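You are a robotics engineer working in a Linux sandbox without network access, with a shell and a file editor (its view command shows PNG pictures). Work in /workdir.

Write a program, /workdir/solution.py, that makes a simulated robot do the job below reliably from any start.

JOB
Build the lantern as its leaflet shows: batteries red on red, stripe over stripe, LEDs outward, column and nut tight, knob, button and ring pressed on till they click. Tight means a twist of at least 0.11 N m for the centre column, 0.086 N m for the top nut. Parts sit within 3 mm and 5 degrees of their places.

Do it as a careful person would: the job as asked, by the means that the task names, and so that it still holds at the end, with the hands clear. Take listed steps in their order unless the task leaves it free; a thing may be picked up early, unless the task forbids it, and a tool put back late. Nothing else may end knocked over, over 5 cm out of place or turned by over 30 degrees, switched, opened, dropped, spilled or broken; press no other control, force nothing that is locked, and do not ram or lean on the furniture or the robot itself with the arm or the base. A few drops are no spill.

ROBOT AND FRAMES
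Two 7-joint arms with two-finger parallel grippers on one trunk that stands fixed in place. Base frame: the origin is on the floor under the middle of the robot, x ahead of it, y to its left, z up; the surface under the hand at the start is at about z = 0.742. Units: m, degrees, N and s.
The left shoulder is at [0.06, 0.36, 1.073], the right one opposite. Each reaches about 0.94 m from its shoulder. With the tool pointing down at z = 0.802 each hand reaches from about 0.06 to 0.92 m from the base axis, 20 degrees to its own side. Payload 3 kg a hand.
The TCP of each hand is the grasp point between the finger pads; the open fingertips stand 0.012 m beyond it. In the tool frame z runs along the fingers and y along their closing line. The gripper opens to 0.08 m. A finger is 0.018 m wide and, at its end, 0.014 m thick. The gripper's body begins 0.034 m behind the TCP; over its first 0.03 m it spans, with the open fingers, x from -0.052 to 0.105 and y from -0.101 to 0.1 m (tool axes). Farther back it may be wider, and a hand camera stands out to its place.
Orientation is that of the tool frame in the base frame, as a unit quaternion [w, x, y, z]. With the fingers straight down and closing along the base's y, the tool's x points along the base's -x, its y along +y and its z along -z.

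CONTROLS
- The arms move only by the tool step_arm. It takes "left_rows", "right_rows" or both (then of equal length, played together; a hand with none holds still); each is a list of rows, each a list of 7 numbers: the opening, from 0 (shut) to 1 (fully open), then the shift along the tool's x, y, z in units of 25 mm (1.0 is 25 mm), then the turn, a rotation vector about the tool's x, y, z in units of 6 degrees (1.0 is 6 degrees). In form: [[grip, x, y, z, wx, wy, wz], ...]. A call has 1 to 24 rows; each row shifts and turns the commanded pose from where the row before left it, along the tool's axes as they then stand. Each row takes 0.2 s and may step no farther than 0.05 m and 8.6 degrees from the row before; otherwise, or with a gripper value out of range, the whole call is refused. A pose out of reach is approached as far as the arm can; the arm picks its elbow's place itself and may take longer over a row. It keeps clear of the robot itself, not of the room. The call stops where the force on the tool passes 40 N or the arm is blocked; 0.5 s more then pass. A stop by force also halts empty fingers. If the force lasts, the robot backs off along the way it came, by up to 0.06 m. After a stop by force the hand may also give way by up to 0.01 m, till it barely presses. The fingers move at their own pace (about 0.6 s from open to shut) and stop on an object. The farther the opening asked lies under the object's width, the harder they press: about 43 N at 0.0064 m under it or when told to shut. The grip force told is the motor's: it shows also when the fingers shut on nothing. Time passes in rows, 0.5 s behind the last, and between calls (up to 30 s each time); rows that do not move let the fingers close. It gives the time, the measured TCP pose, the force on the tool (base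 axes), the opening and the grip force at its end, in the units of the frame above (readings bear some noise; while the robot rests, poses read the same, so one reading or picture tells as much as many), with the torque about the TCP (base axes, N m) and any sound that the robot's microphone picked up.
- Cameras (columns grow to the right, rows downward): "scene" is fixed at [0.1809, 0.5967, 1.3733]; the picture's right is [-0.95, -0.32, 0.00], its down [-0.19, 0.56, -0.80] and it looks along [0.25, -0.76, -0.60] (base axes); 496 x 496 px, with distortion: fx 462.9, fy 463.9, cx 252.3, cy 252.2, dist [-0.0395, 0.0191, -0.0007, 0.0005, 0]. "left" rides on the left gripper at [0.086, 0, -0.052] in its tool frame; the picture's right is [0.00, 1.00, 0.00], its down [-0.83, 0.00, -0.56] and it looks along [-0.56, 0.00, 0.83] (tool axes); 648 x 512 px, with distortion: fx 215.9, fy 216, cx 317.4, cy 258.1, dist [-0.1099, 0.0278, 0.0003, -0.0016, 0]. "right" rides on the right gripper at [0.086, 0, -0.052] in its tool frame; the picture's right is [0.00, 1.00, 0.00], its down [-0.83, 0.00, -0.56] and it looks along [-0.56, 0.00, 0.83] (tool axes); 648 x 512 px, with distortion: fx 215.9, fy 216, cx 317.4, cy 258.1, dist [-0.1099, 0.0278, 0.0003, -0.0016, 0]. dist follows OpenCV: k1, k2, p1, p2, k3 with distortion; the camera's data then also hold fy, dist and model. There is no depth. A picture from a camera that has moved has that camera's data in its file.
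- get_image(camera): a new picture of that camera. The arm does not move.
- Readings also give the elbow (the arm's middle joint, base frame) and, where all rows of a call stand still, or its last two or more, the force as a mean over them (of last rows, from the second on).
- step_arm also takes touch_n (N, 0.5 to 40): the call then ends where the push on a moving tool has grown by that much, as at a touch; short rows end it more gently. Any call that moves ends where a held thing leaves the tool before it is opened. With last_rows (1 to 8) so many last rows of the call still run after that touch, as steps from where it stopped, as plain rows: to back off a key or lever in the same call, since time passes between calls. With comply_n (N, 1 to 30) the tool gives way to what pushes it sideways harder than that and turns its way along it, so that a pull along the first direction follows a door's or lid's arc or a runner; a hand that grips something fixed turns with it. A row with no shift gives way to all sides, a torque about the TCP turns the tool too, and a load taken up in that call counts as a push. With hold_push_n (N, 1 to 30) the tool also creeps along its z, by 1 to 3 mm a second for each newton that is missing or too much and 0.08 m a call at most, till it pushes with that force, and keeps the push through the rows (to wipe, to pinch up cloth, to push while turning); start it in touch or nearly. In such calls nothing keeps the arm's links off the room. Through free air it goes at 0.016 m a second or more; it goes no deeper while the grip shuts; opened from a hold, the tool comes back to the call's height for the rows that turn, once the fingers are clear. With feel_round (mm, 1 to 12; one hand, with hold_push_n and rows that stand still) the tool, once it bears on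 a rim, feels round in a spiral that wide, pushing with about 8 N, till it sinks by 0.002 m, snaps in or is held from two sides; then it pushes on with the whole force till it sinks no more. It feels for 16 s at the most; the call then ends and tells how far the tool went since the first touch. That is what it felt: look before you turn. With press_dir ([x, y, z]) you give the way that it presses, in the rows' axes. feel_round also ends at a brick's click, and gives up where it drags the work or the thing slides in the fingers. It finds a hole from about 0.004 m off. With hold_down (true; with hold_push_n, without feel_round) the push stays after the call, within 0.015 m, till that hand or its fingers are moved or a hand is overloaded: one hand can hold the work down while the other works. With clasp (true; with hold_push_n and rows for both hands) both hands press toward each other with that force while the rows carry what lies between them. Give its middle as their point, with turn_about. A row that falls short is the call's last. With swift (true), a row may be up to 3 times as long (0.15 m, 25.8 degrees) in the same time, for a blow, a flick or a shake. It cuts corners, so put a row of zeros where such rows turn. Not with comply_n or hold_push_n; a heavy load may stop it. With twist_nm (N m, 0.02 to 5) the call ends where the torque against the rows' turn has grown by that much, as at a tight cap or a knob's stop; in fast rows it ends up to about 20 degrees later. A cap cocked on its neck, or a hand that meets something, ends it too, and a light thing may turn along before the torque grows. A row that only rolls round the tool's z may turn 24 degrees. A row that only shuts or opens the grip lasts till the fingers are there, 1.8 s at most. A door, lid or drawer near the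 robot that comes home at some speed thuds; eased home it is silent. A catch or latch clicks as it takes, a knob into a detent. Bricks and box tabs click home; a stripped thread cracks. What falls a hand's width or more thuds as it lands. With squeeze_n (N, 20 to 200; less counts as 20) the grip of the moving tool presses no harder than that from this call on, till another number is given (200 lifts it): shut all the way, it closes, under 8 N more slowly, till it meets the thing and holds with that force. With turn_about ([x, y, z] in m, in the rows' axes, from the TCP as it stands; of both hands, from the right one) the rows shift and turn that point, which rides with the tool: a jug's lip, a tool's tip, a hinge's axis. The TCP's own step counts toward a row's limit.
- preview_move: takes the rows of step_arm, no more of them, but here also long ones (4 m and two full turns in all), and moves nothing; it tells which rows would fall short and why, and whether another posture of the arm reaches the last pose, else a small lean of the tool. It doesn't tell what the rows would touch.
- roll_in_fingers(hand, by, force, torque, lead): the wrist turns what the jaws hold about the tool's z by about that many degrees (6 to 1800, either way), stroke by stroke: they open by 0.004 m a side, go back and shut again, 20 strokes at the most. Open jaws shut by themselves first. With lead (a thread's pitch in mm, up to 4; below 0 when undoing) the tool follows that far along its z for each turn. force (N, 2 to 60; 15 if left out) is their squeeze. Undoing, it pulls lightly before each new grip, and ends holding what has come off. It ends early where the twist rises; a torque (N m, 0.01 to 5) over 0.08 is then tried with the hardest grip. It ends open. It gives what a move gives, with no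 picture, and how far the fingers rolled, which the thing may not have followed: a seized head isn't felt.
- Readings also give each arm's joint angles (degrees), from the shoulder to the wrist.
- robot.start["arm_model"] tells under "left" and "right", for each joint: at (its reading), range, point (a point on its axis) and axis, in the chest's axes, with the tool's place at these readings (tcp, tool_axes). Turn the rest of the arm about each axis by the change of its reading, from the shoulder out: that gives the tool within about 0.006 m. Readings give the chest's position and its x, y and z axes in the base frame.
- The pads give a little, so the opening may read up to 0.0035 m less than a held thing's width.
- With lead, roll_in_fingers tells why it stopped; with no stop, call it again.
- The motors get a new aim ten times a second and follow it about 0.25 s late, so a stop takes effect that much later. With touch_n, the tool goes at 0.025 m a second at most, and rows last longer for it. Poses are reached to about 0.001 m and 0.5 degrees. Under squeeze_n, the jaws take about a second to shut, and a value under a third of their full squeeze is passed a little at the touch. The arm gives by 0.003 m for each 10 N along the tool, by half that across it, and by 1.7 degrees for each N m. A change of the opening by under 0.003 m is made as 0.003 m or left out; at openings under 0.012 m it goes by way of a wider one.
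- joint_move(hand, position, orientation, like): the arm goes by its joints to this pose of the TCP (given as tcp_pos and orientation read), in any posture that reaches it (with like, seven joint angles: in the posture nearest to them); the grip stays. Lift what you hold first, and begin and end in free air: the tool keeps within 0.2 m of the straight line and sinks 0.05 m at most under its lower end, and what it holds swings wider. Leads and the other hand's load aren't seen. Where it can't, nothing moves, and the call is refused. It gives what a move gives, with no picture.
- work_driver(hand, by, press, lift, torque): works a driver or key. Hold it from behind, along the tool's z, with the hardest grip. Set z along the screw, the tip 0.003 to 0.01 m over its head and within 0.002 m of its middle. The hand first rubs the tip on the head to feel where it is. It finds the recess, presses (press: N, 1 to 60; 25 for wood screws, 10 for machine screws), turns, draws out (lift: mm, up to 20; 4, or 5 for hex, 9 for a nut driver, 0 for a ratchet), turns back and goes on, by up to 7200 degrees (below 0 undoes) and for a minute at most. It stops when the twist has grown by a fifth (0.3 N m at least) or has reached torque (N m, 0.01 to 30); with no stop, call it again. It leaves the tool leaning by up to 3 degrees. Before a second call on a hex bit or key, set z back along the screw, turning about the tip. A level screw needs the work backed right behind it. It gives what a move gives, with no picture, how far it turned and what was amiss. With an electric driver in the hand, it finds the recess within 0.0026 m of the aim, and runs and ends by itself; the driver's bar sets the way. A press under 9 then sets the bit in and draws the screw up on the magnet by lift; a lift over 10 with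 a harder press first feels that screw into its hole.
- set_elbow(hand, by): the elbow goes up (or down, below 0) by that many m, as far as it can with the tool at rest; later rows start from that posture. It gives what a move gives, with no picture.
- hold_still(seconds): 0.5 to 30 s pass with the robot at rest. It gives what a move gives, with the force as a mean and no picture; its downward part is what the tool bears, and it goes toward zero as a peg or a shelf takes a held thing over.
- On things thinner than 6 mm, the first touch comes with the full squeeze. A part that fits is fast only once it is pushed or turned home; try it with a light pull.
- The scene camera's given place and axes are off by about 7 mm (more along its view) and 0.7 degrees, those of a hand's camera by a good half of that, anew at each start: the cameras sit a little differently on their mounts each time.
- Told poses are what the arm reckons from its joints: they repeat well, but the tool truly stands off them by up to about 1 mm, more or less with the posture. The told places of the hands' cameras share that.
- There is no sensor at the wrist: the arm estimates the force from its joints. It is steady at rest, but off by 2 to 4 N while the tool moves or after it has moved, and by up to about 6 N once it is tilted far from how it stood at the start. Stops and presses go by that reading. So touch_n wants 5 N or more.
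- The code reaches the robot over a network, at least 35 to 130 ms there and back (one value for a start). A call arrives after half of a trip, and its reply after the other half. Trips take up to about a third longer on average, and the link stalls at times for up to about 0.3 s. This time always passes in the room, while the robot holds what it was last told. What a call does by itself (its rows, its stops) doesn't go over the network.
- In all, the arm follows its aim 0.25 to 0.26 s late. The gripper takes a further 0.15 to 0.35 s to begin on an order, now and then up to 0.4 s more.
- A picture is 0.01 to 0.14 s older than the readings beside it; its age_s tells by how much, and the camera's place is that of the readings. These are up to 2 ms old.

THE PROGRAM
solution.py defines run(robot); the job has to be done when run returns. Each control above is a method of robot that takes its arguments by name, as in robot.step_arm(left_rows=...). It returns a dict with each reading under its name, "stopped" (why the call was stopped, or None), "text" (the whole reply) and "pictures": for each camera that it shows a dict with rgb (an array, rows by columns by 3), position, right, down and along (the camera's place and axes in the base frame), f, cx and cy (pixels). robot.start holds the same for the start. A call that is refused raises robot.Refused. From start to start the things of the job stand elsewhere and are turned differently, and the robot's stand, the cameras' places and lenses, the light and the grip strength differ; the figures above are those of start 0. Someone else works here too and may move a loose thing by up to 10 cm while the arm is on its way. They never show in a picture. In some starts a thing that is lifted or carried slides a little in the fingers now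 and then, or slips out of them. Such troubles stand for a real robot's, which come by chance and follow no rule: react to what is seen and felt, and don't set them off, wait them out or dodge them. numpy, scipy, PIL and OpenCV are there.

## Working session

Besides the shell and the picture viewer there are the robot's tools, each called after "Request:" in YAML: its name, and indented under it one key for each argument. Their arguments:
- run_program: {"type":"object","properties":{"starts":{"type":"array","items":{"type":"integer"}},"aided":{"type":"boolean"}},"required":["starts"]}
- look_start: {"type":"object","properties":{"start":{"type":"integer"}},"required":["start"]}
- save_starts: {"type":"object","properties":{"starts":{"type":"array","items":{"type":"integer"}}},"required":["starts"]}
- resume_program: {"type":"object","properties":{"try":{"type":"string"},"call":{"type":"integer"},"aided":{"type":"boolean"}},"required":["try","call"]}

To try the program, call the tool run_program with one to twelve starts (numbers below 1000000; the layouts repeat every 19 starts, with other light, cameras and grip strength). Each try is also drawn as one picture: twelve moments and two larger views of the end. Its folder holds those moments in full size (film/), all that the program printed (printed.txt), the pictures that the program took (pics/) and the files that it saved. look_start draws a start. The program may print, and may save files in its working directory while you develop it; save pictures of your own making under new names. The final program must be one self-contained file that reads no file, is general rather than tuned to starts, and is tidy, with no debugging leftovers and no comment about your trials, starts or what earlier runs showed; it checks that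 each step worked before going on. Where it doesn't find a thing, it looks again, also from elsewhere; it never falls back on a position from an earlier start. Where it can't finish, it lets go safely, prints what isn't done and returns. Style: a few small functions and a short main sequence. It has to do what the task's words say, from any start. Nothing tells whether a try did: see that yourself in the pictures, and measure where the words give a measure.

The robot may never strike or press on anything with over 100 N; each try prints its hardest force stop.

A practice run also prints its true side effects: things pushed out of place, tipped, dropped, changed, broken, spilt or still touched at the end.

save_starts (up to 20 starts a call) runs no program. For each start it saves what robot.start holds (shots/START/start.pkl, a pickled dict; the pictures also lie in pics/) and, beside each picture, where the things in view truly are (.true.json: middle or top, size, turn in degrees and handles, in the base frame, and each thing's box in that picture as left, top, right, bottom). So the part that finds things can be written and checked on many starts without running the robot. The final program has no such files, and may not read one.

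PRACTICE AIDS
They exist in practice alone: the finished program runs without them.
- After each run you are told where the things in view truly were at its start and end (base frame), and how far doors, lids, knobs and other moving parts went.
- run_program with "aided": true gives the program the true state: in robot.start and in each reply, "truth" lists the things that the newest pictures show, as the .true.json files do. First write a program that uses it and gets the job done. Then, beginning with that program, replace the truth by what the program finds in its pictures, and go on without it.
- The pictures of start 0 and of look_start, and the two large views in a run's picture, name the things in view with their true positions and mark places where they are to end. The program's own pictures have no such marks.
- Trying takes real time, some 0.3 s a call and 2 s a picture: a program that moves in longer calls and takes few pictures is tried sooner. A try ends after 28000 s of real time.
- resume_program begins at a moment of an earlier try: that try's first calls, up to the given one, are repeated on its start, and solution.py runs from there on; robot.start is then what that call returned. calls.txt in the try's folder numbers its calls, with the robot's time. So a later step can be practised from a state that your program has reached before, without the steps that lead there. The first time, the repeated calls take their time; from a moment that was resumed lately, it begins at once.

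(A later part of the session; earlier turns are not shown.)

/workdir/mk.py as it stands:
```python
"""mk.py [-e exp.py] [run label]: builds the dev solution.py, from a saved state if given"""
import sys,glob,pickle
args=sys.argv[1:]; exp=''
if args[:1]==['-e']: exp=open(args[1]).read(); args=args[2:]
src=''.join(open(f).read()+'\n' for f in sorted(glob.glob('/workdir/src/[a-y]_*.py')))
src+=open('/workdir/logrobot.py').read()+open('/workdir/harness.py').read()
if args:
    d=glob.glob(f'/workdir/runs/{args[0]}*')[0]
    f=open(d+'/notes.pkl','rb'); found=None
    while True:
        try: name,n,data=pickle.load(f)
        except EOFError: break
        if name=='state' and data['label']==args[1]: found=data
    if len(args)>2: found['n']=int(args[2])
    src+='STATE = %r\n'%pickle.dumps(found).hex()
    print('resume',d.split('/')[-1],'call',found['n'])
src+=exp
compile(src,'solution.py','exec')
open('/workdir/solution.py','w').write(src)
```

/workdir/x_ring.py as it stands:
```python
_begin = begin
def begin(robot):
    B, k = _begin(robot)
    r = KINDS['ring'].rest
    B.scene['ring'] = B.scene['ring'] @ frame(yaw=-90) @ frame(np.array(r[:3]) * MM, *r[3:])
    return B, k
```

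```bash
cd /workdir && cat src/f_bench.py src/g_grips.py
```

```text
# ---------------------------------------------------------------- the two arms at the table

class Trouble(Exception):
    """A step did not work."""


class Lost(Trouble):
    """A thing is not where it should be: on its spot, or in the fingers."""

    def __init__(self, name, how, *likely):
        super().__init__(f"the {name} {how}")
        self.name, self.likely = name, likely


# Places (x, y, heading) from which the hands look at the table: first always, then only for what is missed.
SURVEY = {"left": [(0.72, 0.16, -20), (0.52, -0.05, -80), (0.50, 0.22, 0)],
          "right": [(0.50, -0.37, 0), (0.72, -0.37, 20), (0.55, -0.10, 80)]}
MORE_VIEWS = [(0.72, -0.27, 110), (0.70, 0.10, -120), (0.70, -0.42, 70), (0.68, -0.08, 100), (0.40, -0.42, 0),
              (0.40, -0.15, 0), (0.40, 0.15, 0), (0.58, 0.28, -60), (0.56, -0.44, 60)]
LOOKOUT = 1.045


@functools.cache
def body_points(name):
    return np.vstack([block(sx, sy, z, None, x, y, corner) for sx, sy, z0, z1, corner, x, y in bodies_of(name)
                      for z in np.linspace(z0, z1, int((z1 - z0) / 12) + 2)])


@dataclass
class Load:
    """The thing in a hand."""
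    name: str
    pose: np.ndarray        # in the tool's frame
    width: float


class Bench:
    """The two arms, and what is known of the table and of the lantern so far."""

    def __init__(self, robot):
        self.robot = robot
        self.arms = [Arm(robot, "left"), Arm(robot, "right")]
        self.arm, self.load = self.arms[0], None
        self.scene, self.built, self.fallen = Scene(), {"base": np.eye(4)}, set()

    def survey(self):
        """Finds all things, and how the cameras sit."""
        views = []
        for arm in self.arms[::-1]:
            arm.move(raised(arm.pose, max(0, 1.05 - arm.pose[2, 3])), arm.home)
        for arm in self.arms:
            views.append([])
            for x, y, yaw in SURVEY[arm.side]:
                arm.move(pointing((x, y, LOOKOUT), yaw, -15))
                views[-1].append(arm.look())
            arm.move(arm.home)
            mount = mount_by_fingers(views[-1][0])
            for view in views[-1]:
                view.mount = mount
        self.scene.map_table(views)
        for arm, own in zip(self.arms, views):
            arm.mount = own[0].mount
        self.look_again([name for name in (*RACKS, *LOOSE) if name not in self.scene])

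    def look_again(self, missing):
        """Looks at the table from ever more sides for things that have not shown yet."""
        views = []
        for x, y, yaw in MORE_VIEWS:
            if missing:
                self.use(self.arms[int(y < 0)])
                self.travel(pointing((x, y, LOOKOUT), yaw, -15))
                views.append(self.arm.look())
                missing = [name for name in missing if not self.scene.find(name, views)]
        if missing:
            raise Trouble(f"the {missing[0]} is nowhere to be seen")

    def look_round(self, x, y, solids):
        """Pictures of a spot from three sides, each from as near as the hand can get."""
        self.use(self.arms[int(y < 0)])
        arm, views = self.arm, []
        solids, bearing = self.obstacles(arm) + solids, arm.chain.bearing(frame((x, y, 0)))
        middle = bearing + 45 * arm.chain.sign
        for yaw in middle + np.array([-115, 0, 115]) * np.sign(middle - arm.chain.wound(arm.pose) + 0.01):
            for height, back in itertools.product((0.13, 0.17, 0.21, 0.25, 0.29), (0, 0.05, -0.05, 0.1)):
                tool = pointing(apply(frame((x, y, TABLE + height), bearing), (-back, 0, 0)), yaw)
                if self.comfort(arm, tool, arm.opening, solids) > 0.6:
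                    self.travel(tool, solids)
                    views.append(arm.look())
                    break
        return views

    def look_for(self, name, *likely):
        """Finds a thing that has fallen or was moved, first round the likely poses, then ever farther from the first."""
        spots = [apply(self.scene["mat"], (x, y, 0))[:2] for x in (-0.24, -0.08, 0.08) for y in np.arange(-0.4, 0.41, 0.16)]
        likely = [*likely, self.scene.pop(name)]
        twins = self.scene.covers(*[other for other in self.scene if family(other) != family(name)])
        for spot in [likely[0][:2, 3]] + sorted(spots, key=lambda spot: norm(spot - likely[0][:2, 3])):
            views = self.look_round(*spot, [solid for pose in likely for solid in solids_of(name, pose)])
            pose, score = search_fallen(kind_of(name), views, twins, self.scene.solids(), spot, likely) if views[1:] else (None, 0)
            log("look for", name, spot, len(views), round(score, 2), views[1:] and (vec(pose), apply(pose, kind_of(name).middle) * 1000, round(tilt_of(pose))))
            if score > 0.2:
                self.scene[name] = pose
                self.fallen.add(name)
                return
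        raise Trouble(f"the {name} is nowhere to be seen")

    def set_lantern(self, pose):
        for name, place in self.built.items():
            self.scene[name] = pose @ place

    def use(self, arm):
        """Makes an arm the working one, with the other out of its way."""
        if arm is not self.arm:
            self.park()
        self.arm = arm

    def park(self):
        if norm(self.arm.pose[:3, 3] - self.arm.home[:3, 3]) > 0.01:
            self.travel(self.arm.home)

    def other(self, arm):
        return self.arms[arm is self.arms[0]]

    def obstacles(self, arm, *without):
        return [Solid(self.other(arm).home, 230, 230, -450, 20, 100)] + self.scene.solids(*without)

    def check_load(self):
        arm, load = self.arm, self.load
        if load and (arm.dropped or arm.width < max(load.width - 0.004, 0.00035)):
            self.load, last = None, arm.pose @ load.pose
            log("LOST", load.name, vec(arm.pose), arm.width, arm.reply["t"])
            arm.opening = min(load.width + 0.004, 0.08)
            arm.move(backed(arm.pose, 0.03), step=0.01)
            raise Lost(load.name, "slipped out of the fingers", frame((*last[:2, 3], TABLE + 0.006), yaw_of(last)))

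    def move(self, *targets, **pace):
        arrived = self.arm.move(*targets, **pace)
        self.check_load()
        if not arrived:
            raise Trouble("the arm was stopped on its way")

    def ways(self, goal):
        """Ways to the goal, lowest first: up, across and down, also with a swerve away from the side wall."""
        start = self.arm.pose
        lowest = min(max(start[2, 3], goal[2, 3]), min(start[2, 3], goal[2, 3]) + 0.1)
        for height in lowest + np.r_[0:0.3:0.02, -0.02:-0.11:-0.02]:
            ends = [raised(end, max(0, height - end[2, 3])) for end in (start, goal)]
            yield ends
            if min(start[1, 3], goal[1, 3]) < -0.38:
                yield [ends[0]] + [moved(end, (0, max(0, -0.38 - end[1, 3]), 0)) for end in ends] + [ends[1]]

    def arm_follows(self, stops, solids):
        """Whether the joints can lead the tool through the stops, with the arm clear of everything."""
        chain, joints = self.arm.chain, self.arm.joints
        ease, room = min(chain.ease(joints) - 3, -15), min(chain.clearance(joints, solids) - 0.003, 0.003)
        for pose in self.arm.way(stops):
            joints = chain.solve(pose)
            if chain.ease(joints) < ease or chain.clearance(joints, solids) < room:
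                log("arm cannot follow", vec(pose), joints)
                return False
        return True

    def travel(self, goal, solids=None, gap=0.015):
        """Takes the working hand to the goal over the lowest clear way."""
        arm, carried = self.arm, [self.load] * bool(self.load)
        points = np.vstack([hand_points(round(max(arm.opening, arm.width), 3))]
                           + [apply(load.pose, body_points(load.name)) for load in carried])
        solids = solids or self.obstacles(arm, *[load.name for load in carried])
        gap = min([gap] + [clearance(raised(end, 0.3), points, solids[1:]) - 0.002 for end in (arm.pose, goal)])
        for stops in self.ways(goal):
            across = [stops[0]] + [pose for a, b in zip(stops, stops[1:]) for pose in arm.leg(a, b, step=0.015, turn=6)]
            if all(clearance(pose, points, solids[1:]) >= gap for pose in across) and self.arm_follows(stops + [goal], solids):
                self.move(*stops, step=0.025 if carried else 0.04)
                arm.raise_elbow()
                return self.move(goal)
        raise Trouble("there is no clear way for the arm")

    def comfort(self, arm, tool, opening, solids):
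        """1 or more where the hand has room and the arm is at ease, below 0 where it cannot go."""
        points = hand_points(round(opening, 3))
        if norm(tool[:3, 3] - arm.chain.points[0]) > 0.95 or tool[2, 2] > -0.45 or apply(tool, points)[:, 2].min() < TABLE - MM:
            return -9.0
        room = min(clearance(pose, points, solids) for pose in (tool, backed(tool, 0.03)))
        if room < 0:
            return -1 + room
        postures = [arm.chain.solve(raised(tool, up)) for up in (0, 0.08)]
        ease = min(map(arm.chain.ease, postures))
        if ease > 0:
            room = min(room, arm.chain.clearance(postures[0], solids) / 2)
        natural = 1 - abs(arm.chain.wound(tool) - arm.chain.bearing(tool)) / 180 - 30 * max(0, arm.chain.sign * tool[1, 3] - 0.17)
        return min(room / 0.008, ease / 20, 1) + 0.1 * min(room / 0.03, 1) + 0.1 * min(ease / 45, 1) + 0.1 * natural
# ---------------------------------------------------------------- grips, and plans for them

ROUND = tuple(range(0, 360, 15))
FINGERTIPS, PALM = 0.0123, -0.0347      # along the tool's z


@dataclass
class Grip:
    pose: np.ndarray        # of the tool, in the part's frame
    width: float            # between the pads
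    opening: float          # on the way to it


def grips(width, wider, heights, headings=(0,), lean=0):
    """Grips across a part's axis; sizes in mm."""
    return [Grip(pointing((0, 0, height * MM), yaw, lean), width * MM, min(width + wider, 80) * MM)
            for height in heights for yaw in headings]


@dataclass
class Part:
    """How a kind of part is handled; sizes in mm."""
    placing: list           # grips with which it is put in
    pinches: list           # grips that, at any lean, serve to move it over the table
    rim: float              # how far over its seat it stops if it misses
    over: float             # how far over its seat it is lined up
    spins: tuple = tuple(frame(yaw=yaw) for yaw in ROUND)    # turns that leave it the same
    passing: tuple = ()     # grips with which it is picked up lying and passed to the other hand
    free: float = 12        # how much wider the fingers are opened to let it go
    stop: float = 0         # how far over its seat the hand's way ends
    squeeze: float = 200


ALONG, ACROSS, FIXED = (90, -90), (0, 180), (np.eye(4),)
RIMS = [Grip(frame(yaw=yaw) @ pointing((0.0447, 0, 0.0255), turn), 0.002, 0.018) for yaw in ROUND[::6] for turn in ALONG]
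PARTS = {
    "base": Part([], RIMS, 0, 30, FIXED),
    "battery": Part(grips(64.8, 15, [30], ALONG), grips(64.8, 15, [17.5, 30], ALONG) + grips(21.5, 14, [17.5, 30], ACROSS),
                    11, 50, FIXED, free=15),
    "deck": Part(grips(50.7, 20, [50], ALONG), grips(50.7, 20, [50], ALONG + ACROSS), 25, 60, FIXED, free=16),
    "button": Part(grips(12.9, 16, [17]), grips(12.9, 12, [7, 17], ROUND), 10, 45, free=6, stop=1.2),
    "knob": Part(grips(15.8, 16, [17]), grips(15.8, 12, [7, 17], ROUND), 10, 45, free=5, stop=1.2),
    "board": Part(grips(1.2, 19, [64], ALONG), grips(13.5, 10, [9, 25, 45, 61], ACROSS) + grips(1.2, 12, [9, 35, 62], ALONG),
                  10.5, 40, FIXED, grips(13.5, 10, [30, 20], ACROSS, 90)),
    "column": Part(grips(7.6, 16, [160]), grips(7, 12, [15, 40, 160], ROUND) + grips(15.6, 10, [65, 85, 105], ROUND),
                   54, 125, passing=grips(15.6, 10, [90, 105, 70], ROUND, 90), stop=5),
    "retainer": Part(grips(48.6, 21, [19]), grips(48.6, 16, [6.5, 19], ROUND), 70, 90, stop=15.3),
    "globe": Part(grips(57.6, 22, [91]), grips(57.6, 20, [45, 70, 91], ROUND), 138, 158, free=16, stop=11.3, squeeze=20),
    "rod": Part(grips(5.6, 16, [85]), grips(5.6, 10, [9, 27, 45, 64, 82], ROUND), 16, 50,
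                Part.spins + tuple(frame((0, 0, 0.091), yaw, 180) for yaw in ROUND), grips(5.6, 10, [45, 33], ROUND, 90), free=10),
    "hood": Part(grips(34.4, 21, [30]), grips(34.4, 21, [30], ROUND), 53, 70, free=15),
    "nut": Part(grips(29, 16, [16]), grips(29, 14, [7, 16], ROUND), 24, 50, stop=7),
    "ring": Part(grips(5.6, 18, [40], ACROSS), grips(15.6, 10, [2], ALONG) + grips(35, 12, [28.5], ALONG) + grips(5.6, 12, [43], ACROSS),
                 11, 40, FIXED, grips(15.6, 10, [2], ALONG, 90), stop=1.5),
}


def part_of(name):
    return PARTS[family(name)]


def lowest(pose, points):
    return apply(pose, points)[:, 2].min()


def above_table(pose, candidates):
    """Those grips on a thing that come from above, raised till the fingertips clear the table."""
    for grip in candidates:
        tool, points = pose @ grip.pose, hand_points(round(grip.opening, 3))
        if tool[2, 2] < -0.69 and abs(tool[2, 1]) < 0.35:
            lift = max(0, TABLE - lowest(tool, points[points[:, 2] > 0]))
            on_pad = -lift * tool[2, :3]
            if abs(on_pad[0]) < 0.0075 and on_pad[2] < 0.012 and lowest(raised(tool, lift), points[points[:, 2] < -0.03]) > TABLE + 0.003:
                yield Grip(inv(pose) @ raised(tool, lift), grip.width, grip.opening)


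def leaning_grips(name, pose):
    """All grips that serve to move a thing, however it lies."""
    own = solids_of(name, np.eye(4))
    for lean in ROUND[:1 if name == "base" else None]:
        for grip in above_table(pose, [Grip(g.pose @ frame(pitch=-lean), g.width, g.opening) for g in part_of(name).pinches]):
            if lean == 0 or clearance(grip.pose, hand_points(round(grip.opening, 3)), own) > 0.002:
                yield grip


@dataclass
class Plan:
    worth: float = -1.0     # about 1 if it is easy, below 0 if it cannot be done
    name: str = None
    arm: Arm = None
    grip: Grip = None
    spin: np.ndarray = None     # the turn that the thing is taken to have
    target: int = 0
    second: Grip = None     # the other hand's grip, if it is passed on


def best(plans):
    return max(plans, key=lambda plan: plan.worth, default=Plan())


def placings(bench, arm, name, targets, snug):
    """How easy it is to hold a thing at the easiest of the targets, with each grip; snug are the things that it fits into."""
    part, solids = part_of(name), bench.obstacles(arm, name, *snug)
    return [(*max((bench.comfort(arm, target @ grip.pose, grip.width + part.free * MM, solids), k) for k, target in enumerate(targets)), grip)
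            for grip in part.placing]


def plan_direct(bench, name, targets, snug, without=()):
    """The best way for one hand to bring a thing to one of the targets."""
    plans, pose = [], bench.scene[name]
    for arm in bench.arms:
        solids = bench.obstacles(arm, name, *without, *snug[:99 * (norm((pose - targets[0])[:3, 3]) < 0.015)])
        for put, k, grip in placings(bench, arm, name, targets, snug):
            for spin in part_of(name).spins:
                pick = bench.comfort(arm, pose @ spin @ grip.pose, grip.opening, solids) if put > 0 and tilt_of(pose @ spin) < 30 else -1
                plans.append(Plan(min(pick, put) + 0.1 * max(pick, put) + 0.03 * (arm is bench.arm), name, arm, grip, spin, k))
    return best(plans)


def plan_passing(bench, name, targets, snug):
    """The best way for one hand to pick up a lying thing and for the other to bring it to one of the targets."""
    plans, part = [], part_of(name)
    for arm in bench.arms:
        put, k, second = max(placings(bench, bench.other(arm), name, targets, snug), key=lambda option: option[0])
        solids = bench.obstacles(arm, name)
        for spin in part.spins[::len(ROUND)]:
            pose = bench.scene[name] @ spin
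            for grip in above_table(pose, part.passing):
                pick = bench.comfort(arm, pose @ grip.pose, grip.opening, solids) - 3 * abs((pose @ grip.pose)[2, 1])
                plans.append(Plan(min(pick, put) - 10 * abs((grip.pose - part.passing[0].pose)[2, 3]), name, arm, grip, spin, k, second))
    return best(plans)


def setting_down(name, hold):
    """What is missing at best if a held thing is to come down as it should lie, and the tool's pose for that, over the origin."""
    kind, points, options = kind_of(name), hand_points(0.04), []
    for lean in range(-60, 61, 5):
        tool = pointing((0, 0, 0), 0, lean)
        thing = lowest(tool @ hold, kind.corners)
        floor = min(thing, lowest(tool, points[points[:, 2] > 0]))
        if lowest(tool, points[points[:, 2] < -0.03]) > floor + 0.004:
            miss = abs(tilt_of(tool @ hold) - 90 * bool(part_of(name).passing)) + 2 * (thing - floor) / MM
            options.append((miss + abs(lean) / 10, moved(tool, (*-apply(tool @ hold, kind.middle)[:2], TABLE - floor))))
    return min(options, key=lambda option: option[0])


def plan_shift(bench, name):
    """The best way to pick a thing up so as to set it down elsewhere, turned toward the way it should lie."""
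    plans, pose = [], bench.scene[name]
    solids = [bench.obstacles(arm, name) for arm in bench.arms]
    for grip in leaning_grips(name, pose):
        tool = pose @ grip.pose
        for arm, near in zip(bench.arms, solids):
            pick = bench.comfort(arm, tool, grip.opening, near)
            if pick > 0.1:
                cost = setting_down(name, inv(grip.pose))[0] / 100 + 2 * abs(tool[2, 1]) + 3 * norm(grip.pose[:3, 3] - kind_of(name).middle)
                plans.append(Plan(3 + min(pick, 0.6) + 0.1 * pick - cost + tool[2, 2] ** 2 / 5, name, arm, grip, np.eye(4)))
    return best(plans)


def free_spot(bench, name, arm):
    """The freest spot on the table: for the base between the arms, for a part in easy reach of the arm."""
    spots = GRID[::10, ::10].reshape(-1, 3)
    spots = spots[Solid(bench.scene["mat"], 540, 680, -10, 10).distance(spots) < 0]
    gaps = np.min([solid.distance(spots + (0, 0, height)) - height / 3 for solid in bench.scene.solids(name)
                   for height in (0, 0.1)], axis=0)
    reach, other = (norm((spots - hand.chain.points[0])[:, :2]) for hand in (arm, bench.other(arm)))
    if name == "base":
        easy = (np.maximum(reach, other) < 0.72) & (np.abs(spots[:, 1]) < 0.13) & (spots[:, 0] > 0.36)
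    else:
        easy = (reach > 0.42) & (reach < 0.66) & (np.abs(spots[:, 1] - arm.home[1, 3] / 2) < 0.2)
    return spots[np.argmax(np.minimum(gaps, 0.11) - 0.01 * norm(spots - bench.scene[name][:3, 3]) - ~easy)]
```

```bash
cd /workdir && cat src/g_handling.py src/h_steps.py src/i_main.py; cat logrobot.py
```

```text
# ---------------------------------------------------------------- taking things and putting them in place

PECKS = sorted(itertools.product(np.arange(-3, 4) * 1.2 * MM, np.arange(-2, 3) * MM), key=lambda p: np.hypot(p[0], 1.5 * p[1]))


def rack_of(name):
    return next((rack for rack in RACKS if name in RACKS[rack]), None)


def see_on_table(bench, name):
    """Corrects a thing's pose by a picture from near; a thing in a rack goes by its rack."""
    scene, seen = bench.scene, rack_of(name) or name
    options = dict(shift=0.001, turn=0.005, reaches=(4, 2.5, 2)) if rack_of(name) else {}
    pose, share = fit_standing([bench.arm.look()], kind_of(seen).looks, scene[seen], scene.covers(name, seen), **options)
    log("see", name, (pose - scene[seen])[:2, 3] * 1000, round(share, 2))
    if share < kind_of(seen).least:
        raise Lost(name, "is not where it was")
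    scene[name] = pose @ inv(scene[seen]) @ scene[name]


def close_on(arm, name, grip):
    """Shuts the fingers on a thing; what they then hold, if it is as wide as it should be."""
    arm.grip(0, squeeze_n=part_of(name).squeeze)
    arm.dropped = False
    log("gripped", name, arm.side, round(arm.width * 1000, 1), vec(arm.pose), arm.joints, arm.reply["t"])
    if abs(arm.width - grip.width) < 0.003 and arm.width > 0.0004:
        return Load(name, inv(grip.pose), arm.width)
    arm.grip(grip.opening)


def take(bench, plan):
    """Picks a thing up."""
    arm, name, grip, scene = plan.arm, plan.name, plan.grip, bench.scene
    bench.use(arm)
    scene[name], arm.opening = scene[name] @ plan.spin, grip.opening
    hover = raised(backed(scene[name] @ grip.pose, 0.025), 0.025)
    if name in bench.fallen:
        bench.travel(hover)
    else:
        bench.travel(pointing(hover[:3, 3], yaw_of(scene[name])) if family(name) == "board" else hover)
        see_on_table(bench, name)
    goal = scene[name] @ grip.pose
    bench.move(raised(backed(goal, 0.025), 0.025), backed(goal, 0.025))
    if not arm.probe(raised(goal, 0.004), 8, 0.0025):
        if name == "base" or lowest(goal, hand_points(round(grip.opening, 3))) < TABLE + 0.002:
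            arm.settle(raised(goal, 0.004))
            arm.probe(raised(goal, -0.004), step=0.001)
            log("floor", (arm.pose - goal)[:3, 3] * 1000, arm.force)
            goal = raised(goal, (arm.pose - goal)[2, 3] + 0.0002)
        arm.settle(goal, 0.0006)
        bench.load = close_on(arm, name, grip)
    if not bench.load:
        bench.move(backed(goal, 0.04), step=0.01)
        raise Lost(name, "was missed by the fingers")
    bench.load.pose[0, 3] = (inv(arm.pose) @ scene[name])[0, 3]
    bench.move(moved(arm.pose, 0.05 * (scene[name] if tilt_of(scene[name]) < 30 else np.eye(4))[:3, 2]), step=0.01)


def let_go(bench, pose):
    """Opens the fingers on a thing that now stands at the pose, and draws the hand back."""
    arm, load = bench.arm, bench.load
    bench.load, bench.scene[load.name] = None, pose
    arm.grip(min(load.width + part_of(load.name).free * MM, 0.08))
    bench.move(backed(arm.pose, 0.05), step=0.01)


def touch_table(bench, tool):
    """Lowers the held thing onto a free spot, with the tool as given over the origin; tells how much too soon it touched."""
    arm, load = bench.arm, bench.load
    spot, solids = free_spot(bench, load.name, arm) * (1, 1, 0), bench.obstacles(arm, load.name)

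    def worth(goal):
        """A lying thing is best left with its foot toward the robot."""
        return (min(bench.comfort(arm, goal, load.width + 0.016, solids), 0.7) + 0.2 * (goal @ load.pose)[0, 2]
                - abs(wrap(heading(goal) - heading(arm.pose))) / 2000)

    goal = max((frame(spot, yaw) @ tool for yaw in ROUND[::2]), key=worth)
    bench.travel(raised(goal, 0.02))
    arm.probe(raised(goal, -0.004), step=0.001)
    bench.check_load()
    log("table", load.name, vec(goal), (arm.pose - goal)[:3, 3] * 1000)
    return (arm.pose - goal)[2, 3]


def set_down(bench):
    """Puts the held thing on a free spot, as near as can be to the way it should lie."""
    load = bench.load
    touch_table(bench, setting_down(load.name, load.pose)[1])
    pose = bench.arm.pose @ load.pose
    let_go(bench, laid_flat(kind_of(load.name), pose))
    bench.fallen.discard(load.name)
    if tilt_of(pose) > 3:
        raise Lost(load.name, "has to be found again")


def shift(bench, name):
    """Moves a thing to a free spot; False if no hand can do so."""
    plan = plan_shift(bench, name)
    log("shift", name, round(plan.worth, 2), plan.arm and (vec(plan.grip.pose), setting_down(name, inv(plan.grip.pose))[0]))
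    if plan.worth > 0:
        take(bench, plan)
        set_down(bench)
    return plan.worth > 0


def meeting(bench, second):
    """Where the working hand shows its load to the other one, which is to take it by the second grip, and both hands' poses."""
    giver, taker, load = bench.arm, bench.other(bench.arm), bench.load
    solids, options = bench.scene.solids(load.name), []
    spins = [spin for spin in part_of(load.name).spins[:len(ROUND)] if abs((load.pose @ spin @ second.pose)[1, 1]) < 0.1]
    for x, y, height, spin in itertools.product((0.4, 0.5, 0.6), (-0.1, 0, 0.1), (0.13, 0.18, 0.23, 0.3), spins):
        given = pointing((x, y, TABLE + height), 90 * giver.chain.sign, 45)
        taken = given @ load.pose @ spin @ second.pose
        ease = min(bench.comfort(arm, raised(tool, -0.03), 0.03, solids) for arm, tool in ((giver, given), (taker, taken)))
        options.append((min(ease, 1.2) + 3 * min(norm((given - bench.scene["base"])[:2, 3]), 0.18) - height, given, taken))
    log("meeting", round(max(o[0] for o in options), 2))
    return max(options, key=lambda option: option[0])[1:]


def hand_over(bench, second):
    """Passes the held thing to the other hand."""
    giver, taker, name = bench.arm, bench.other(bench.arm), bench.load.name
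    given, taken = meeting(bench, second)
    bench.travel(given)
    goal, taker.opening, load = giver.pose @ inv(given) @ taken, second.opening, None
    if taker.move(backed(goal, 0.12)) and taker.move(backed(goal, 0.025), step=0.02) and not taker.probe(goal, 8, 0.0025):
        taker.settle(goal, 0.0006)
        load = close_on(taker, name, second)
    giver.read(taker.reply)
    log("handed", vec(giver.pose), giver.joints, giver.force, taker.force, giver.width, taker.reply["stopped"])
    if load:
        giver.grip(giver.width + 0.012)
        bench.arm, bench.load = taker, load
    idle = bench.other(bench.arm)
    idle.move(backed(idle.pose, 0.03), step=0.01)
    idle.move(backed(idle.pose, 0.09), idle.home)
    bench.arm.read(idle.reply)
    bench.check_load()
    if not load:
        set_down(bench)


def see_lantern(bench):
    """Corrects the lantern's pose by the uppermost of its large parts; False if that does not show there."""
    top = next(name for name in ("hood", "deck", "base") if name in bench.built)
    load = bench.load
    covers = bench.scene.covers(*list(bench.built)[:list(bench.built).index(top) + 1], load.name)
    covers += covers_of(load.name, bench.arm.pose @ load.pose)
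    pose, share = fit_standing([bench.arm.look()], KINDS[top].looks, bench.scene[top], covers, turn=0.001 if top == "hood" else 0.1)
    log("lantern", top, vec(inv(bench.scene[top]) @ pose)[[0, 1, 5]], round(share, 2))
    if share > 0.4:
        bench.set_lantern(pose @ inv(bench.built[top]))
    return share > 0.4


def feel_in(bench, goal, pecks):
    """Lowers the held part to the goal, or beside it by one peck after the other; tells if it got there."""
    arm, part = bench.arm, part_of(bench.load.name)
    up = part.rim + 10
    bench.move(raised(goal, part.over * MM), raised(goal, (up + 5) * MM))
    for peck in pecks:
        aim = moved(goal, apply(frame(yaw=heading(goal)), (*peck, 0)))
        arm.settle(raised(aim, up * MM))
        touched = arm.probe(raised(aim, (part.stop - 7) * MM), step=0.001 if part.rim < 30 else 0.002)
        bench.check_load()
        high = (arm.pose - aim)[2, 3] / MM
        log("lower", bench.load.name, np.array(peck) * 1000, touched, "high", round(high - part.stop, 1), (arm.pose - aim)[:2, 3] * 1000, arm.force, arm.joints)
        if touched and high < part.stop + 3:
            return True
        up = max(high, part.rim) + 3
        bench.move(raised(arm.pose, (up - high) * MM), step=0.01)
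    return False


def lower(bench, place):
    """Lines the held part up over its place and lowers it; if it stays too high, it may have slid down in the fingers."""
    load = bench.load
    back = 0.065 if load.name in ("deck", "hood", "nut", "ring") else 0
    for pecks in (PECKS[:3], PECKS[:15], PECKS):
        bench.travel(raised(bench.scene["base"] @ place @ inv(load.pose), part_of(load.name).over * MM) @ frame((-back, 0, 0)))
        if not see_lantern(bench):
            raise Trouble("the lantern is not where it was")
        if feel_in(bench, bench.scene["base"] @ place @ inv(load.pose), pecks):
            return
        slid = touch_table(bench, frame((0, 0, TABLE)) @ inv(load.pose))
        load.pose = moved(load.pose, (0, 0, slid * (abs(slid) > 0.001)))
    raise Trouble(f"the {load.name} does not go in")


def free_up(bench, name, targets, snug):
    """Moves a part that is hard to get at, or else a loose thing that stands in its way."""
    if (name in bench.fallen or not rack_of(name)) and shift(bench, name):
        return True
    near = [other for other in LOOSE if other not in (name, *bench.built) and norm((bench.scene[other] - bench.scene[name])[:3, 3]) < 0.2]
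    return any(plan_direct(bench, name, targets, snug, [other]).worth > 0.25 and shift(bench, other) for other in near)


def fetch(bench, kind, targets, snug):
    """Gets a part of a kind into a hand and returns the number of its target; None if something had to be moved first."""
    names = [name for name in bench.scene if family(name) == kind and name not in bench.built]
    plan = best(plan_direct(bench, name, targets, snug) for name in names)
    if plan.worth < 0.25 and part_of(kind).passing:
        plan = best([plan] + [plan_passing(bench, name, targets, snug) for name in names])
    log("plan", plan.name, round(plan.worth, 2), bool(plan.second))
    if plan.worth < 0.25 and any(free_up(bench, name, targets, snug) for name in names):
        return None
    if plan.worth < 0:
        raise Trouble(f"no hand can get at the {kind}")
    take(bench, plan)
    if plan.second:
        hand_over(bench, plan.second)
    return plan.target


def bring(bench, kind, places, snug=()):
    """Fetches a part and lowers it into one of its places; the hand still holds it, unless it fell right into place."""
    for _ in range(10):
        try:
            k = fetch(bench, kind, [raised(bench.scene["base"] @ place, part_of(kind).stop * MM) for place in places], snug)
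            if k is not None:
                lower(bench, places[k])
                bench.built[bench.load.name] = places[k]
                return bench.load.name
        except Lost as lost:
            log("lost:", lost)
            seat = bench.scene["base"] @ places[0]
            bench.look_for(lost.name, *lost.likely or [bench.scene[lost.name]], *[seat] * (family(lost.name) == kind))
            offset = inv(seat) @ bench.scene[lost.name]
            if kind in ("retainer", "globe") and norm(offset[:3, 3]) < 0.003 and tilt_of(offset) < 5:
                bench.built[kind] = places[0]
                return kind
    raise Trouble(f"the {kind} could not be brought")
# ---------------------------------------------------------------- the steps of the leaflet

COLUMN_TIP, NUT_TOP = TABLE + 0.183, TABLE + 0.1707


def seat(x, y, z, turns=(0,), about=0):
    """The poses that a part may take in the lantern's frame; sizes in mm."""
    return [frame(yaw=about) @ frame((x * MM, y * MM, z * MM), turn) for turn in turns]


def leave(bench):
    if bench.load:
        let_go(bench, bench.scene["base"] @ bench.built[bench.load.name])


def make_room(bench, name):
    """Moves the base between the arms, if one of them could not reach it well."""
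    for _ in range(4):
        x, y = bench.scene[name][:2, 3]
        try:
            if abs(y) < 0.16 and np.hypot(x - 0.06, abs(y) + 0.36) < 0.745 or not shift(bench, name):
                return
        except Lost as lost:
            bench.look_for(name, *lost.likely)


def put(bench, kind, places, snug=()):
    bring(bench, kind, places, snug)
    leave(bench)


def press(bench, name, top):
    """Presses on a part with the shut fingertips, ever harder, till it clicks."""
    arm = bench.arm
    goal = pointing(raised(top, FINGERTIPS)[:3, 3], heading(arm.pose))
    arm.opening = 0
    bench.move(raised(goal, 0.03))
    arm.grip(0)
    arm.settle(raised(goal, 0.006))
    touched = arm.probe(raised(goal, -0.004), step=0.001)
    log("press", name, touched, (arm.pose - goal)[:3, 3] * 1000, arm.heard)
    for force in (15, 22, 30, 39):
        if not touched or "snap" in arm.heard:
            break
        if force <= 30:
            arm.follow([arm.pose] * 6, hold_push_n=force)
        else:
            arm.probe(raised(arm.pose, -0.016), force, 0.001)
        log("  pressed", force, arm.force, (arm.pose - goal)[:3, 3] * 1000, arm.heard)
    bench.move(raised(arm.pose, 0.04), step=0.005)
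    if "snap" not in arm.heard:
        raise Trouble(f"the {name} does not click")


def press_on(bench, name, places):
    for arm in bench.arms:
        arm.heard = ""
    put(bench, name, places, ["deck"])
    press(bench, name, raised(bench.scene[name], kind_of(name).corners[:, 2].max() + 0.0012))


def run_down(bench, name):
    """Rolls a threaded part in the fingers till it meets its seat."""
    arm = bench.arm
    for _ in range(12):
        reply = arm.read(bench.robot.roll_in_fingers(hand=arm.side, by=1800, force=15, torque=0.05, lead=1.25))
        log("roll", name, vec(arm.pose), arm.joints, reply.get("fingers rolled"), reply["stopped"])
        arm.opening = arm.width
        if reply["stopped"]:
            return
    raise Trouble(f"the {name} does not come to its seat")


def tighten(bench, name, axis, push):
    """Turns a seated part on till the twist is well over what is asked, pressing the lantern to the table."""
    arm, stops = bench.arm, 0
    for _ in range(5):
        arm.grip(0, squeeze_n=200)
        arm.follow([arm.pose] * 4, hold_push_n=push)
        start = arm.pose
        stopped = not arm.follow([start @ frame(yaw=2 * k) for k in range(1, 24)], hold_push_n=push, twist_nm=0.2)
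        turned = wrap(heading(start) - heading(arm.pose))
        log("tighten", name, round(arm.width * 1000, 1), stopped, round(turned, 1), vec(arm.pose), arm.reply["stopped"])
        stops += stopped and "torque" in arm.reply["stopped"]
        if stops == 2:
            return
    raise Trouble(f"the {name} does not get tight")


def screw_on(bench, name, places):
    """Runs the column or the nut down its thread, feels whether it is home, and tightens it."""
    bring(bench, name, places)
    arm, load, bench.load = bench.arm, bench.load, None
    axis, slid = pointing(arm.pose[:3, 3], heading(arm.pose)), load.pose[2, 3] - part_of(name).placing[0].pose[2, 3]
    if slid > 0.002:
        arm.grip(load.width + 0.008)
        arm.settle(raised(axis, -slid))
    for _ in range(4):
        run_down(bench, name)
        axis = pointing(arm.pose[:3, 3], heading(axis))
        if name == "column":
            arm.grip(0.024)
            arm.settle(axis)
            arm.probe(raised(axis, -0.03), step=0.001)
            high = arm.pose[2, 3] - PALM - COLUMN_TIP
        else:
            arm.grip(0.04)
            bench.move(raised(axis, 0.016))
            arm.grip(0.016)
            arm.probe(axis, step=0.001)
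            high = arm.pose[2, 3] - FINGERTIPS - NUT_TOP
            bench.move(raised(arm.pose, 0.003))
            arm.grip(0.04)
            arm.settle(raised(axis, NUT_TOP + 0.0043 + high - axis[2, 3]))
        log("home?", name, round(high * 1000, 1))
        if high < 0.0015:
            break
        arm.settle(axis)
    else:
        raise Trouble(f"the {name} sticks on its thread")
    tighten(bench, name, axis, 14 if name == "column" else 12)
    bench.load = load
    bench.set_lantern(frame((*arm.pose[:2, 3], TABLE), yaw_of(bench.scene["base"])))
    leave(bench)
    see_turn(bench)


def see_turn(bench):
    """Finds how the lantern stands after a screw may have turned it along."""
    arm, base = bench.arm, bench.scene["base"]
    bench.travel(pointing(raised(base, 0.24)[:3, 3], arm.chain.bearing(base)) @ frame((0.06, 0, 0)))
    view = arm.look()
    pieces = KINDS["deck"].looks[:1] + [(cylinder(7, 36, 50, y=40), RED), (block(30, 0, -8, 12, y=-50), WARM)]
    covers = [c for name in ("hood", "retainer") if name in bench.built for c in covers_of(name, bench.scene[name])]
    masks = [view.open_pixels(covers)]
    deck = max((bench.scene["deck"] @ frame(yaw=yaw) for yaw in range(-180, 180, 6)),
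               key=lambda pose: edge_support([view], masks, pieces[:1], pose, 3))
    deck, share = fit_standing([view], pieces[:1], deck, covers, shift=0.001)
    deck = deck @ frame(yaw=-90 * round(yaw_of(inv(bench.scene["deck"]) @ deck) / 90))
    log("turn", vec(inv(bench.scene["deck"]) @ deck), round(share, 2))
    bench.set_lantern(deck @ inv(bench.built["deck"]))


STEPS = [
    (make_room, "base"),
    *[(put, "battery", seat(0, y, 5), ["base"]) for y in (19.3, -19.3)],
    (put, "deck", seat(0, 0, 10), ["base"]),
    (press_on, "button", seat(0, 40, 46, ALONG)),
    (press_on, "knob", seat(0, -40, 46, ALONG)),
    *[(put, "board", seat(-15, 0, 50, about=turn), list(RACKS["board rack"])) for turn in (0, 90, 180, 270)],
    (screw_on, "column", seat(0, 0, 7, ROUND)),
    (put, "retainer", seat(0, 0, 114, ROUND), ["column"]),
    (put, "globe", seat(0, 0, 46, ROUND), ["column", "retainer"]),
    *[(put, "rod", seat(31, 31, 46, range(15, 76, 10), about=turn)) for turn in (0, 90, 180, 270)],
    (put, "hood", seat(0, 0, 131, ROUND)),
    (screw_on, "nut", seat(0, 0, 159, ROUND)),
    (press_on, "ring", seat(0, 0, 172, ACROSS)),
]
# ---------------------------------------------------------------- the job

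def run(robot):
    bench, steps = Bench(robot), list(STEPS)
    try:
        bench.survey()
        while steps:
            step, *details = steps[0]
            step(bench, *details)
            steps.pop(0)
    except (Trouble, robot.Refused) as trouble:
        print(f"Stopped, because {trouble}. Not done:", ", ".join(step[1] for step in steps))
    for tidy in [set_down] * bool(bench.load) + [Bench.park]:
        with contextlib.suppress(Trouble, robot.Refused):
            tidy(bench)

import pickle as _pickle
class Logged:
    def __init__(self, robot):
        self._r = robot; self.start = robot.start; self.Refused = robot.Refused; self.n = 0
        self._f = open('log.pkl', 'wb')
        _pickle.dump(('start', {}, {k: v for k, v in robot.start.items() if k != 'pictures'}), self._f)
    def note(self, name, data):
        with open('notes.pkl','ab') as f: _pickle.dump((name, self.n, data), f)
    def __getattr__(self, name):
        def call(**kw):
            rep = getattr(self._r, name)(**kw)
            self.n += 1
            _pickle.dump((name, kw, {k: v for k, v in rep.items() if k != 'pictures'}), self._f); self._f.flush()
            return rep
        return call
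np.set_printoptions(precision=2,suppress=True,linewidth=200)
def vec(T): return np.r_[T[:3,3]*1000,Rotation.from_matrix(T[:3,:3]).as_rotvec(degrees=True)]
def extras(rep):
    return [l for l in rep['text'].split('\n') if not l.startswith(('t:','left_','right_','chest','left joints','right joints','stops so far','truth'))]
def say(A,*a):
    log('#%d'%getattr(A.robot,'n',0),*a, 'pos',np.round((A.pose[:3,3]-[0,0,TABLE])*1000,1),'F',A.force,'T',A.reply[A.side+'_torque'],'w',A.width,A.reply[A.side+'_grasp_force'],[e[:170] for e in extras(A.reply) if 'changed by as much' not in e] or '')
def truth(robot,name):
    return [frame((*t['centre'][:2],t['foot_top_z'][0]),t['yaw']) for t in robot.start['truth'] if t['name']==name]
def viewpose(target,yaw,lean,dist):
    T=pointing((0,0,0),yaw,lean); C=T@CAMERA
    return moved(T,np.array(target)-C[:3,2]*dist-C[:3,3])
_devlog = open('dev.txt', 'w', buffering=1)
def log(*a): print(*a, file=_devlog)
```

```bash
cd /workdir && python3 mk.py -e x_ring.py 023_start45 nut && cat tr.py sub.py
```

```text
resume 023_start45 call 640
from dev import *
L=readlog(sys.argv[1]); a,b=int(sys.argv[2]),int(sys.argv[3]); key=sys.argv[4] if len(sys.argv)>4 else '###'
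n0=0 if L[0][2].get('t',0)==0 else [n for _,n,_ in notes(sys.argv[1])][0]
for i,(n,kw,r) in enumerate(L[1:],n0+1):
    if not a<=i<=b: continue
    if n=='get_image': print(i,'img',kw['camera'],[([round(v*1000) for v in t['centre']],t['yaw'],t['tilt']) for t in r.get('truth',[]) if key in t['name']]); continue
    s='left' if 'left_rows' in kw or kw.get('hand')=='left' else 'right'; P=pose_of(r,s)
    print(i,n[:4],s[0],len(kw.get(s+'_rows',[])),''.join(f'{k[:5]}={v} ' for k,v in kw.items() if 'rows' not in k and k!='hand'),r['t'],(P[:3,3]*1000-[0,0,742]).round(1),'h%.0f'%heading(P),'w',round(r[s+'_gripper_width']*1000,1),r[s+'_grasp_force'],'F',r[s+'_force'],(r['stopped'] or '')[:75],r.get('heard') or '')
def sub(f,a,b):
    f='/workdir/src/'+f if not f.startswith('/') else f
    s=open(f).read(); assert s.count(a)==1,(f,a,s.count(a)); open(f,'w').write(s.replace(a,b))
```

Request:
resume_program:
  try: "023_start45"
  call: 640
  aided: true

```text
start 45: the program ran to its end; ended at 1597 s after 74 calls; force stops 0; side effects: none; picture: runs/028_start45/film.png
truly, at the start (base frame, m): lantern base middle [0.482, -0.254, 0.752], turned 3.0 degrees; battery middle [0.624, -0.018, 0.759], turned -82.0 degrees; battery middle [0.703, 0.173, 0.759], turned -28.0 degrees; lantern deck middle [0.489, -0.002, 0.768], turned -63.0 degrees; led board middle [0.591, 0.168, 0.783], turned -90.0 degrees; led board middle [0.589, 0.126, 0.783], turned -90.0 degrees; led board middle [0.589, 0.084, 0.783], turned -90.0 degrees; led board middle [0.589, 0.042, 0.783], turned -90.0 degrees; guard rod middle [0.615, -0.31, 0.794], turned -90.0 degrees; guard rod middle [0.615, -0.352, 0.794], turned -90.0 degrees; guard rod middle [0.615, -0.394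, 0.794], turned -90.0 degrees; guard rod middle [0.615, -0.436, 0.794], turned -90.0 degrees; board retainer middle [0.364, -0.51, 0.749], turned -101.0 degrees; clear globe middle [0.717, -0.551, 0.788], turned 79.0 degrees; lantern hood middle [0.5, -0.482, 0.756], turned 111.0 degrees; dimmer knob middle [0.345, 0.119, 0.749], turned 142.0 degrees
truly, at the end (base frame, m): lantern base middle [0.38, -0.121, 0.752], turned -1.0 degrees; lantern deck middle [0.381, -0.121, 0.778], turned -1.0 degrees; led board middle [0.367, -0.121, 0.827], turned -91.0 degrees; led board middle [0.395, -0.121, 0.827], turned 89.0 degrees; led board middle [0.381, -0.107, 0.827], turned 179.0 degrees; guard rod middle [0.412, -0.091, 0.834], turned -136.0 degrees; guard rod middle [0.35, -0.09, 0.834], turned -46.0 degrees; guard rod middle [0.349, -0.151, 0.834], turned -161.0 degrees; clear globe middle [0.38, -0.121, 0.834], turned 139.0 degrees; lantern hood middle [0.38, -0.121, 0.887], turned 152.0 degrees; dimmer knob middle [0.38, -0.161, 0.795], turned 167.0 degrees; switch button middle [0.381, -0.081, 0.795], turned -131.0 degrees; centre column middle [0.38, -0.121, 0.837], turned -47.0 degrees; top nut middle [0.38, -0.121, 0.907], turned 22.0 degrees; hanging ring middle [0.38, -0.121, 0.94], turned -2.0 degrees
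ALL DONE
```

```bash
cd /workdir && cat runs/028_start45/dev.txt && cat runs/028_start45/printed.txt && ls runs/028_start45 runs/028_start45/pics runs/028_start45/film
```

```text
plan ring -0.85 False
shift ring 3.89 (array([  0.  ,   7.72,  27.21,  69.28,  69.28, -69.28]), np.float64(1.4210854715202004e-14))
see ring [-0.12 -0.77] 0.84
floor [0.16 0.19 0.08] [ 1.4  0.7 -1.6]
gripped ring right 34.7 [ 636.8  -249.9   755.5    93.78 -143.51    8.26] [ 13.2  39.1  -1.2 111.8 -12.8  35.6 -43.2] 1463.9
LOST ring [ 623.8  -158.7   774.5     0.54  179.65   -0.54] 0.0247 1471.8
lost: the ring slipped out of the fingers
flat? 197 193 387
look for ring [ 0.6  -0.16] 3 0.5 (array([ 598.4 , -144.95,  750.  ,   82.43,   42.77,   42.77]), array([ 617.41, -158.34,  750.  ]), 90)
plan ring 1.2 True
floor [ 0.16 -0.4   0.3 ] [ 1.7  0.1 -2.1]
gripped ring right 15.0 [ 600.1  -146.6   754.4    54.31  171.37    0.54] [ 31.1  37.6  -8.6 118.   12.8  24.9  47.9] 1519.8
meeting 1.41
gripped ring left 5.3 [ 599.9   -69.2  1065.9   134.46   -0.15    0.44] [  33.8   16.1   -1.4  106.5   58.    45.4 -185.9] 1546.4
handed [ 600.1  -100.1  1042.8  -101.01  100.85   41.55] [   8.4    7.1    8.4  120.3   55.7   53.2 -108.8] [-0.5 -0.5 -1. ] [0.2 0.7 1.3] 0.015 None
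lantern hood [1.49 1.49 0.  ] 1.0
lower ring [0. 0.] True high 2.7 [-0.2  -0.19] [-1.1 -0.5  0.8] [ 88.2  15.1 -32.8 119.5  10.7  48.3  47.2]
press ring True [ 0.3  -0.59  1.8 ] 
  pressed 15 [-1.   1.1 16.1] [ 0.9  -0.59  0.3 ] snap
   truth [('ern base', [380, -121], -1.0, 0, 0)] mine [ 379.5  -120.51   -1.86]
== state ring call 711 t 1589 cpu 10
swing 0.174 [ 71.1 -43.2 -37.1  97.7 -27.1 115.9  29.2] [ 420.5   371.2  1377.6     0.36  179.88   -0.72]
  now 0.082 [ 33.2 -30.2 -21.6  99.4 -10.8 108.5  10.6] [ 420.4   371.   1377.7     0.36  179.88   -0.72] None
ALL DONE
runs/028_start45:
calls.txt
dev.txt
film
film.png
log.pkl
notes.pkl
pics
printed.txt
solution.py

runs/028_start45/film:
00_0s.png
01_49s.png
02_99s.png
03_145s.png
04_229s.png
05_315s.png
06_492s.png
07_769s.png
08_949s.png
09_1109s.png
10_1444s.png
11_1597s.png

runs/028_start45/pics:
699_scene.json
699_scene.png
702_right.json
702_right.png
719_right.json
719_right.png
722_right.json
722_right.png
725_right.json
725_right.png
756_left.json
756_left.png
771_scene.json
771_scene.png
```

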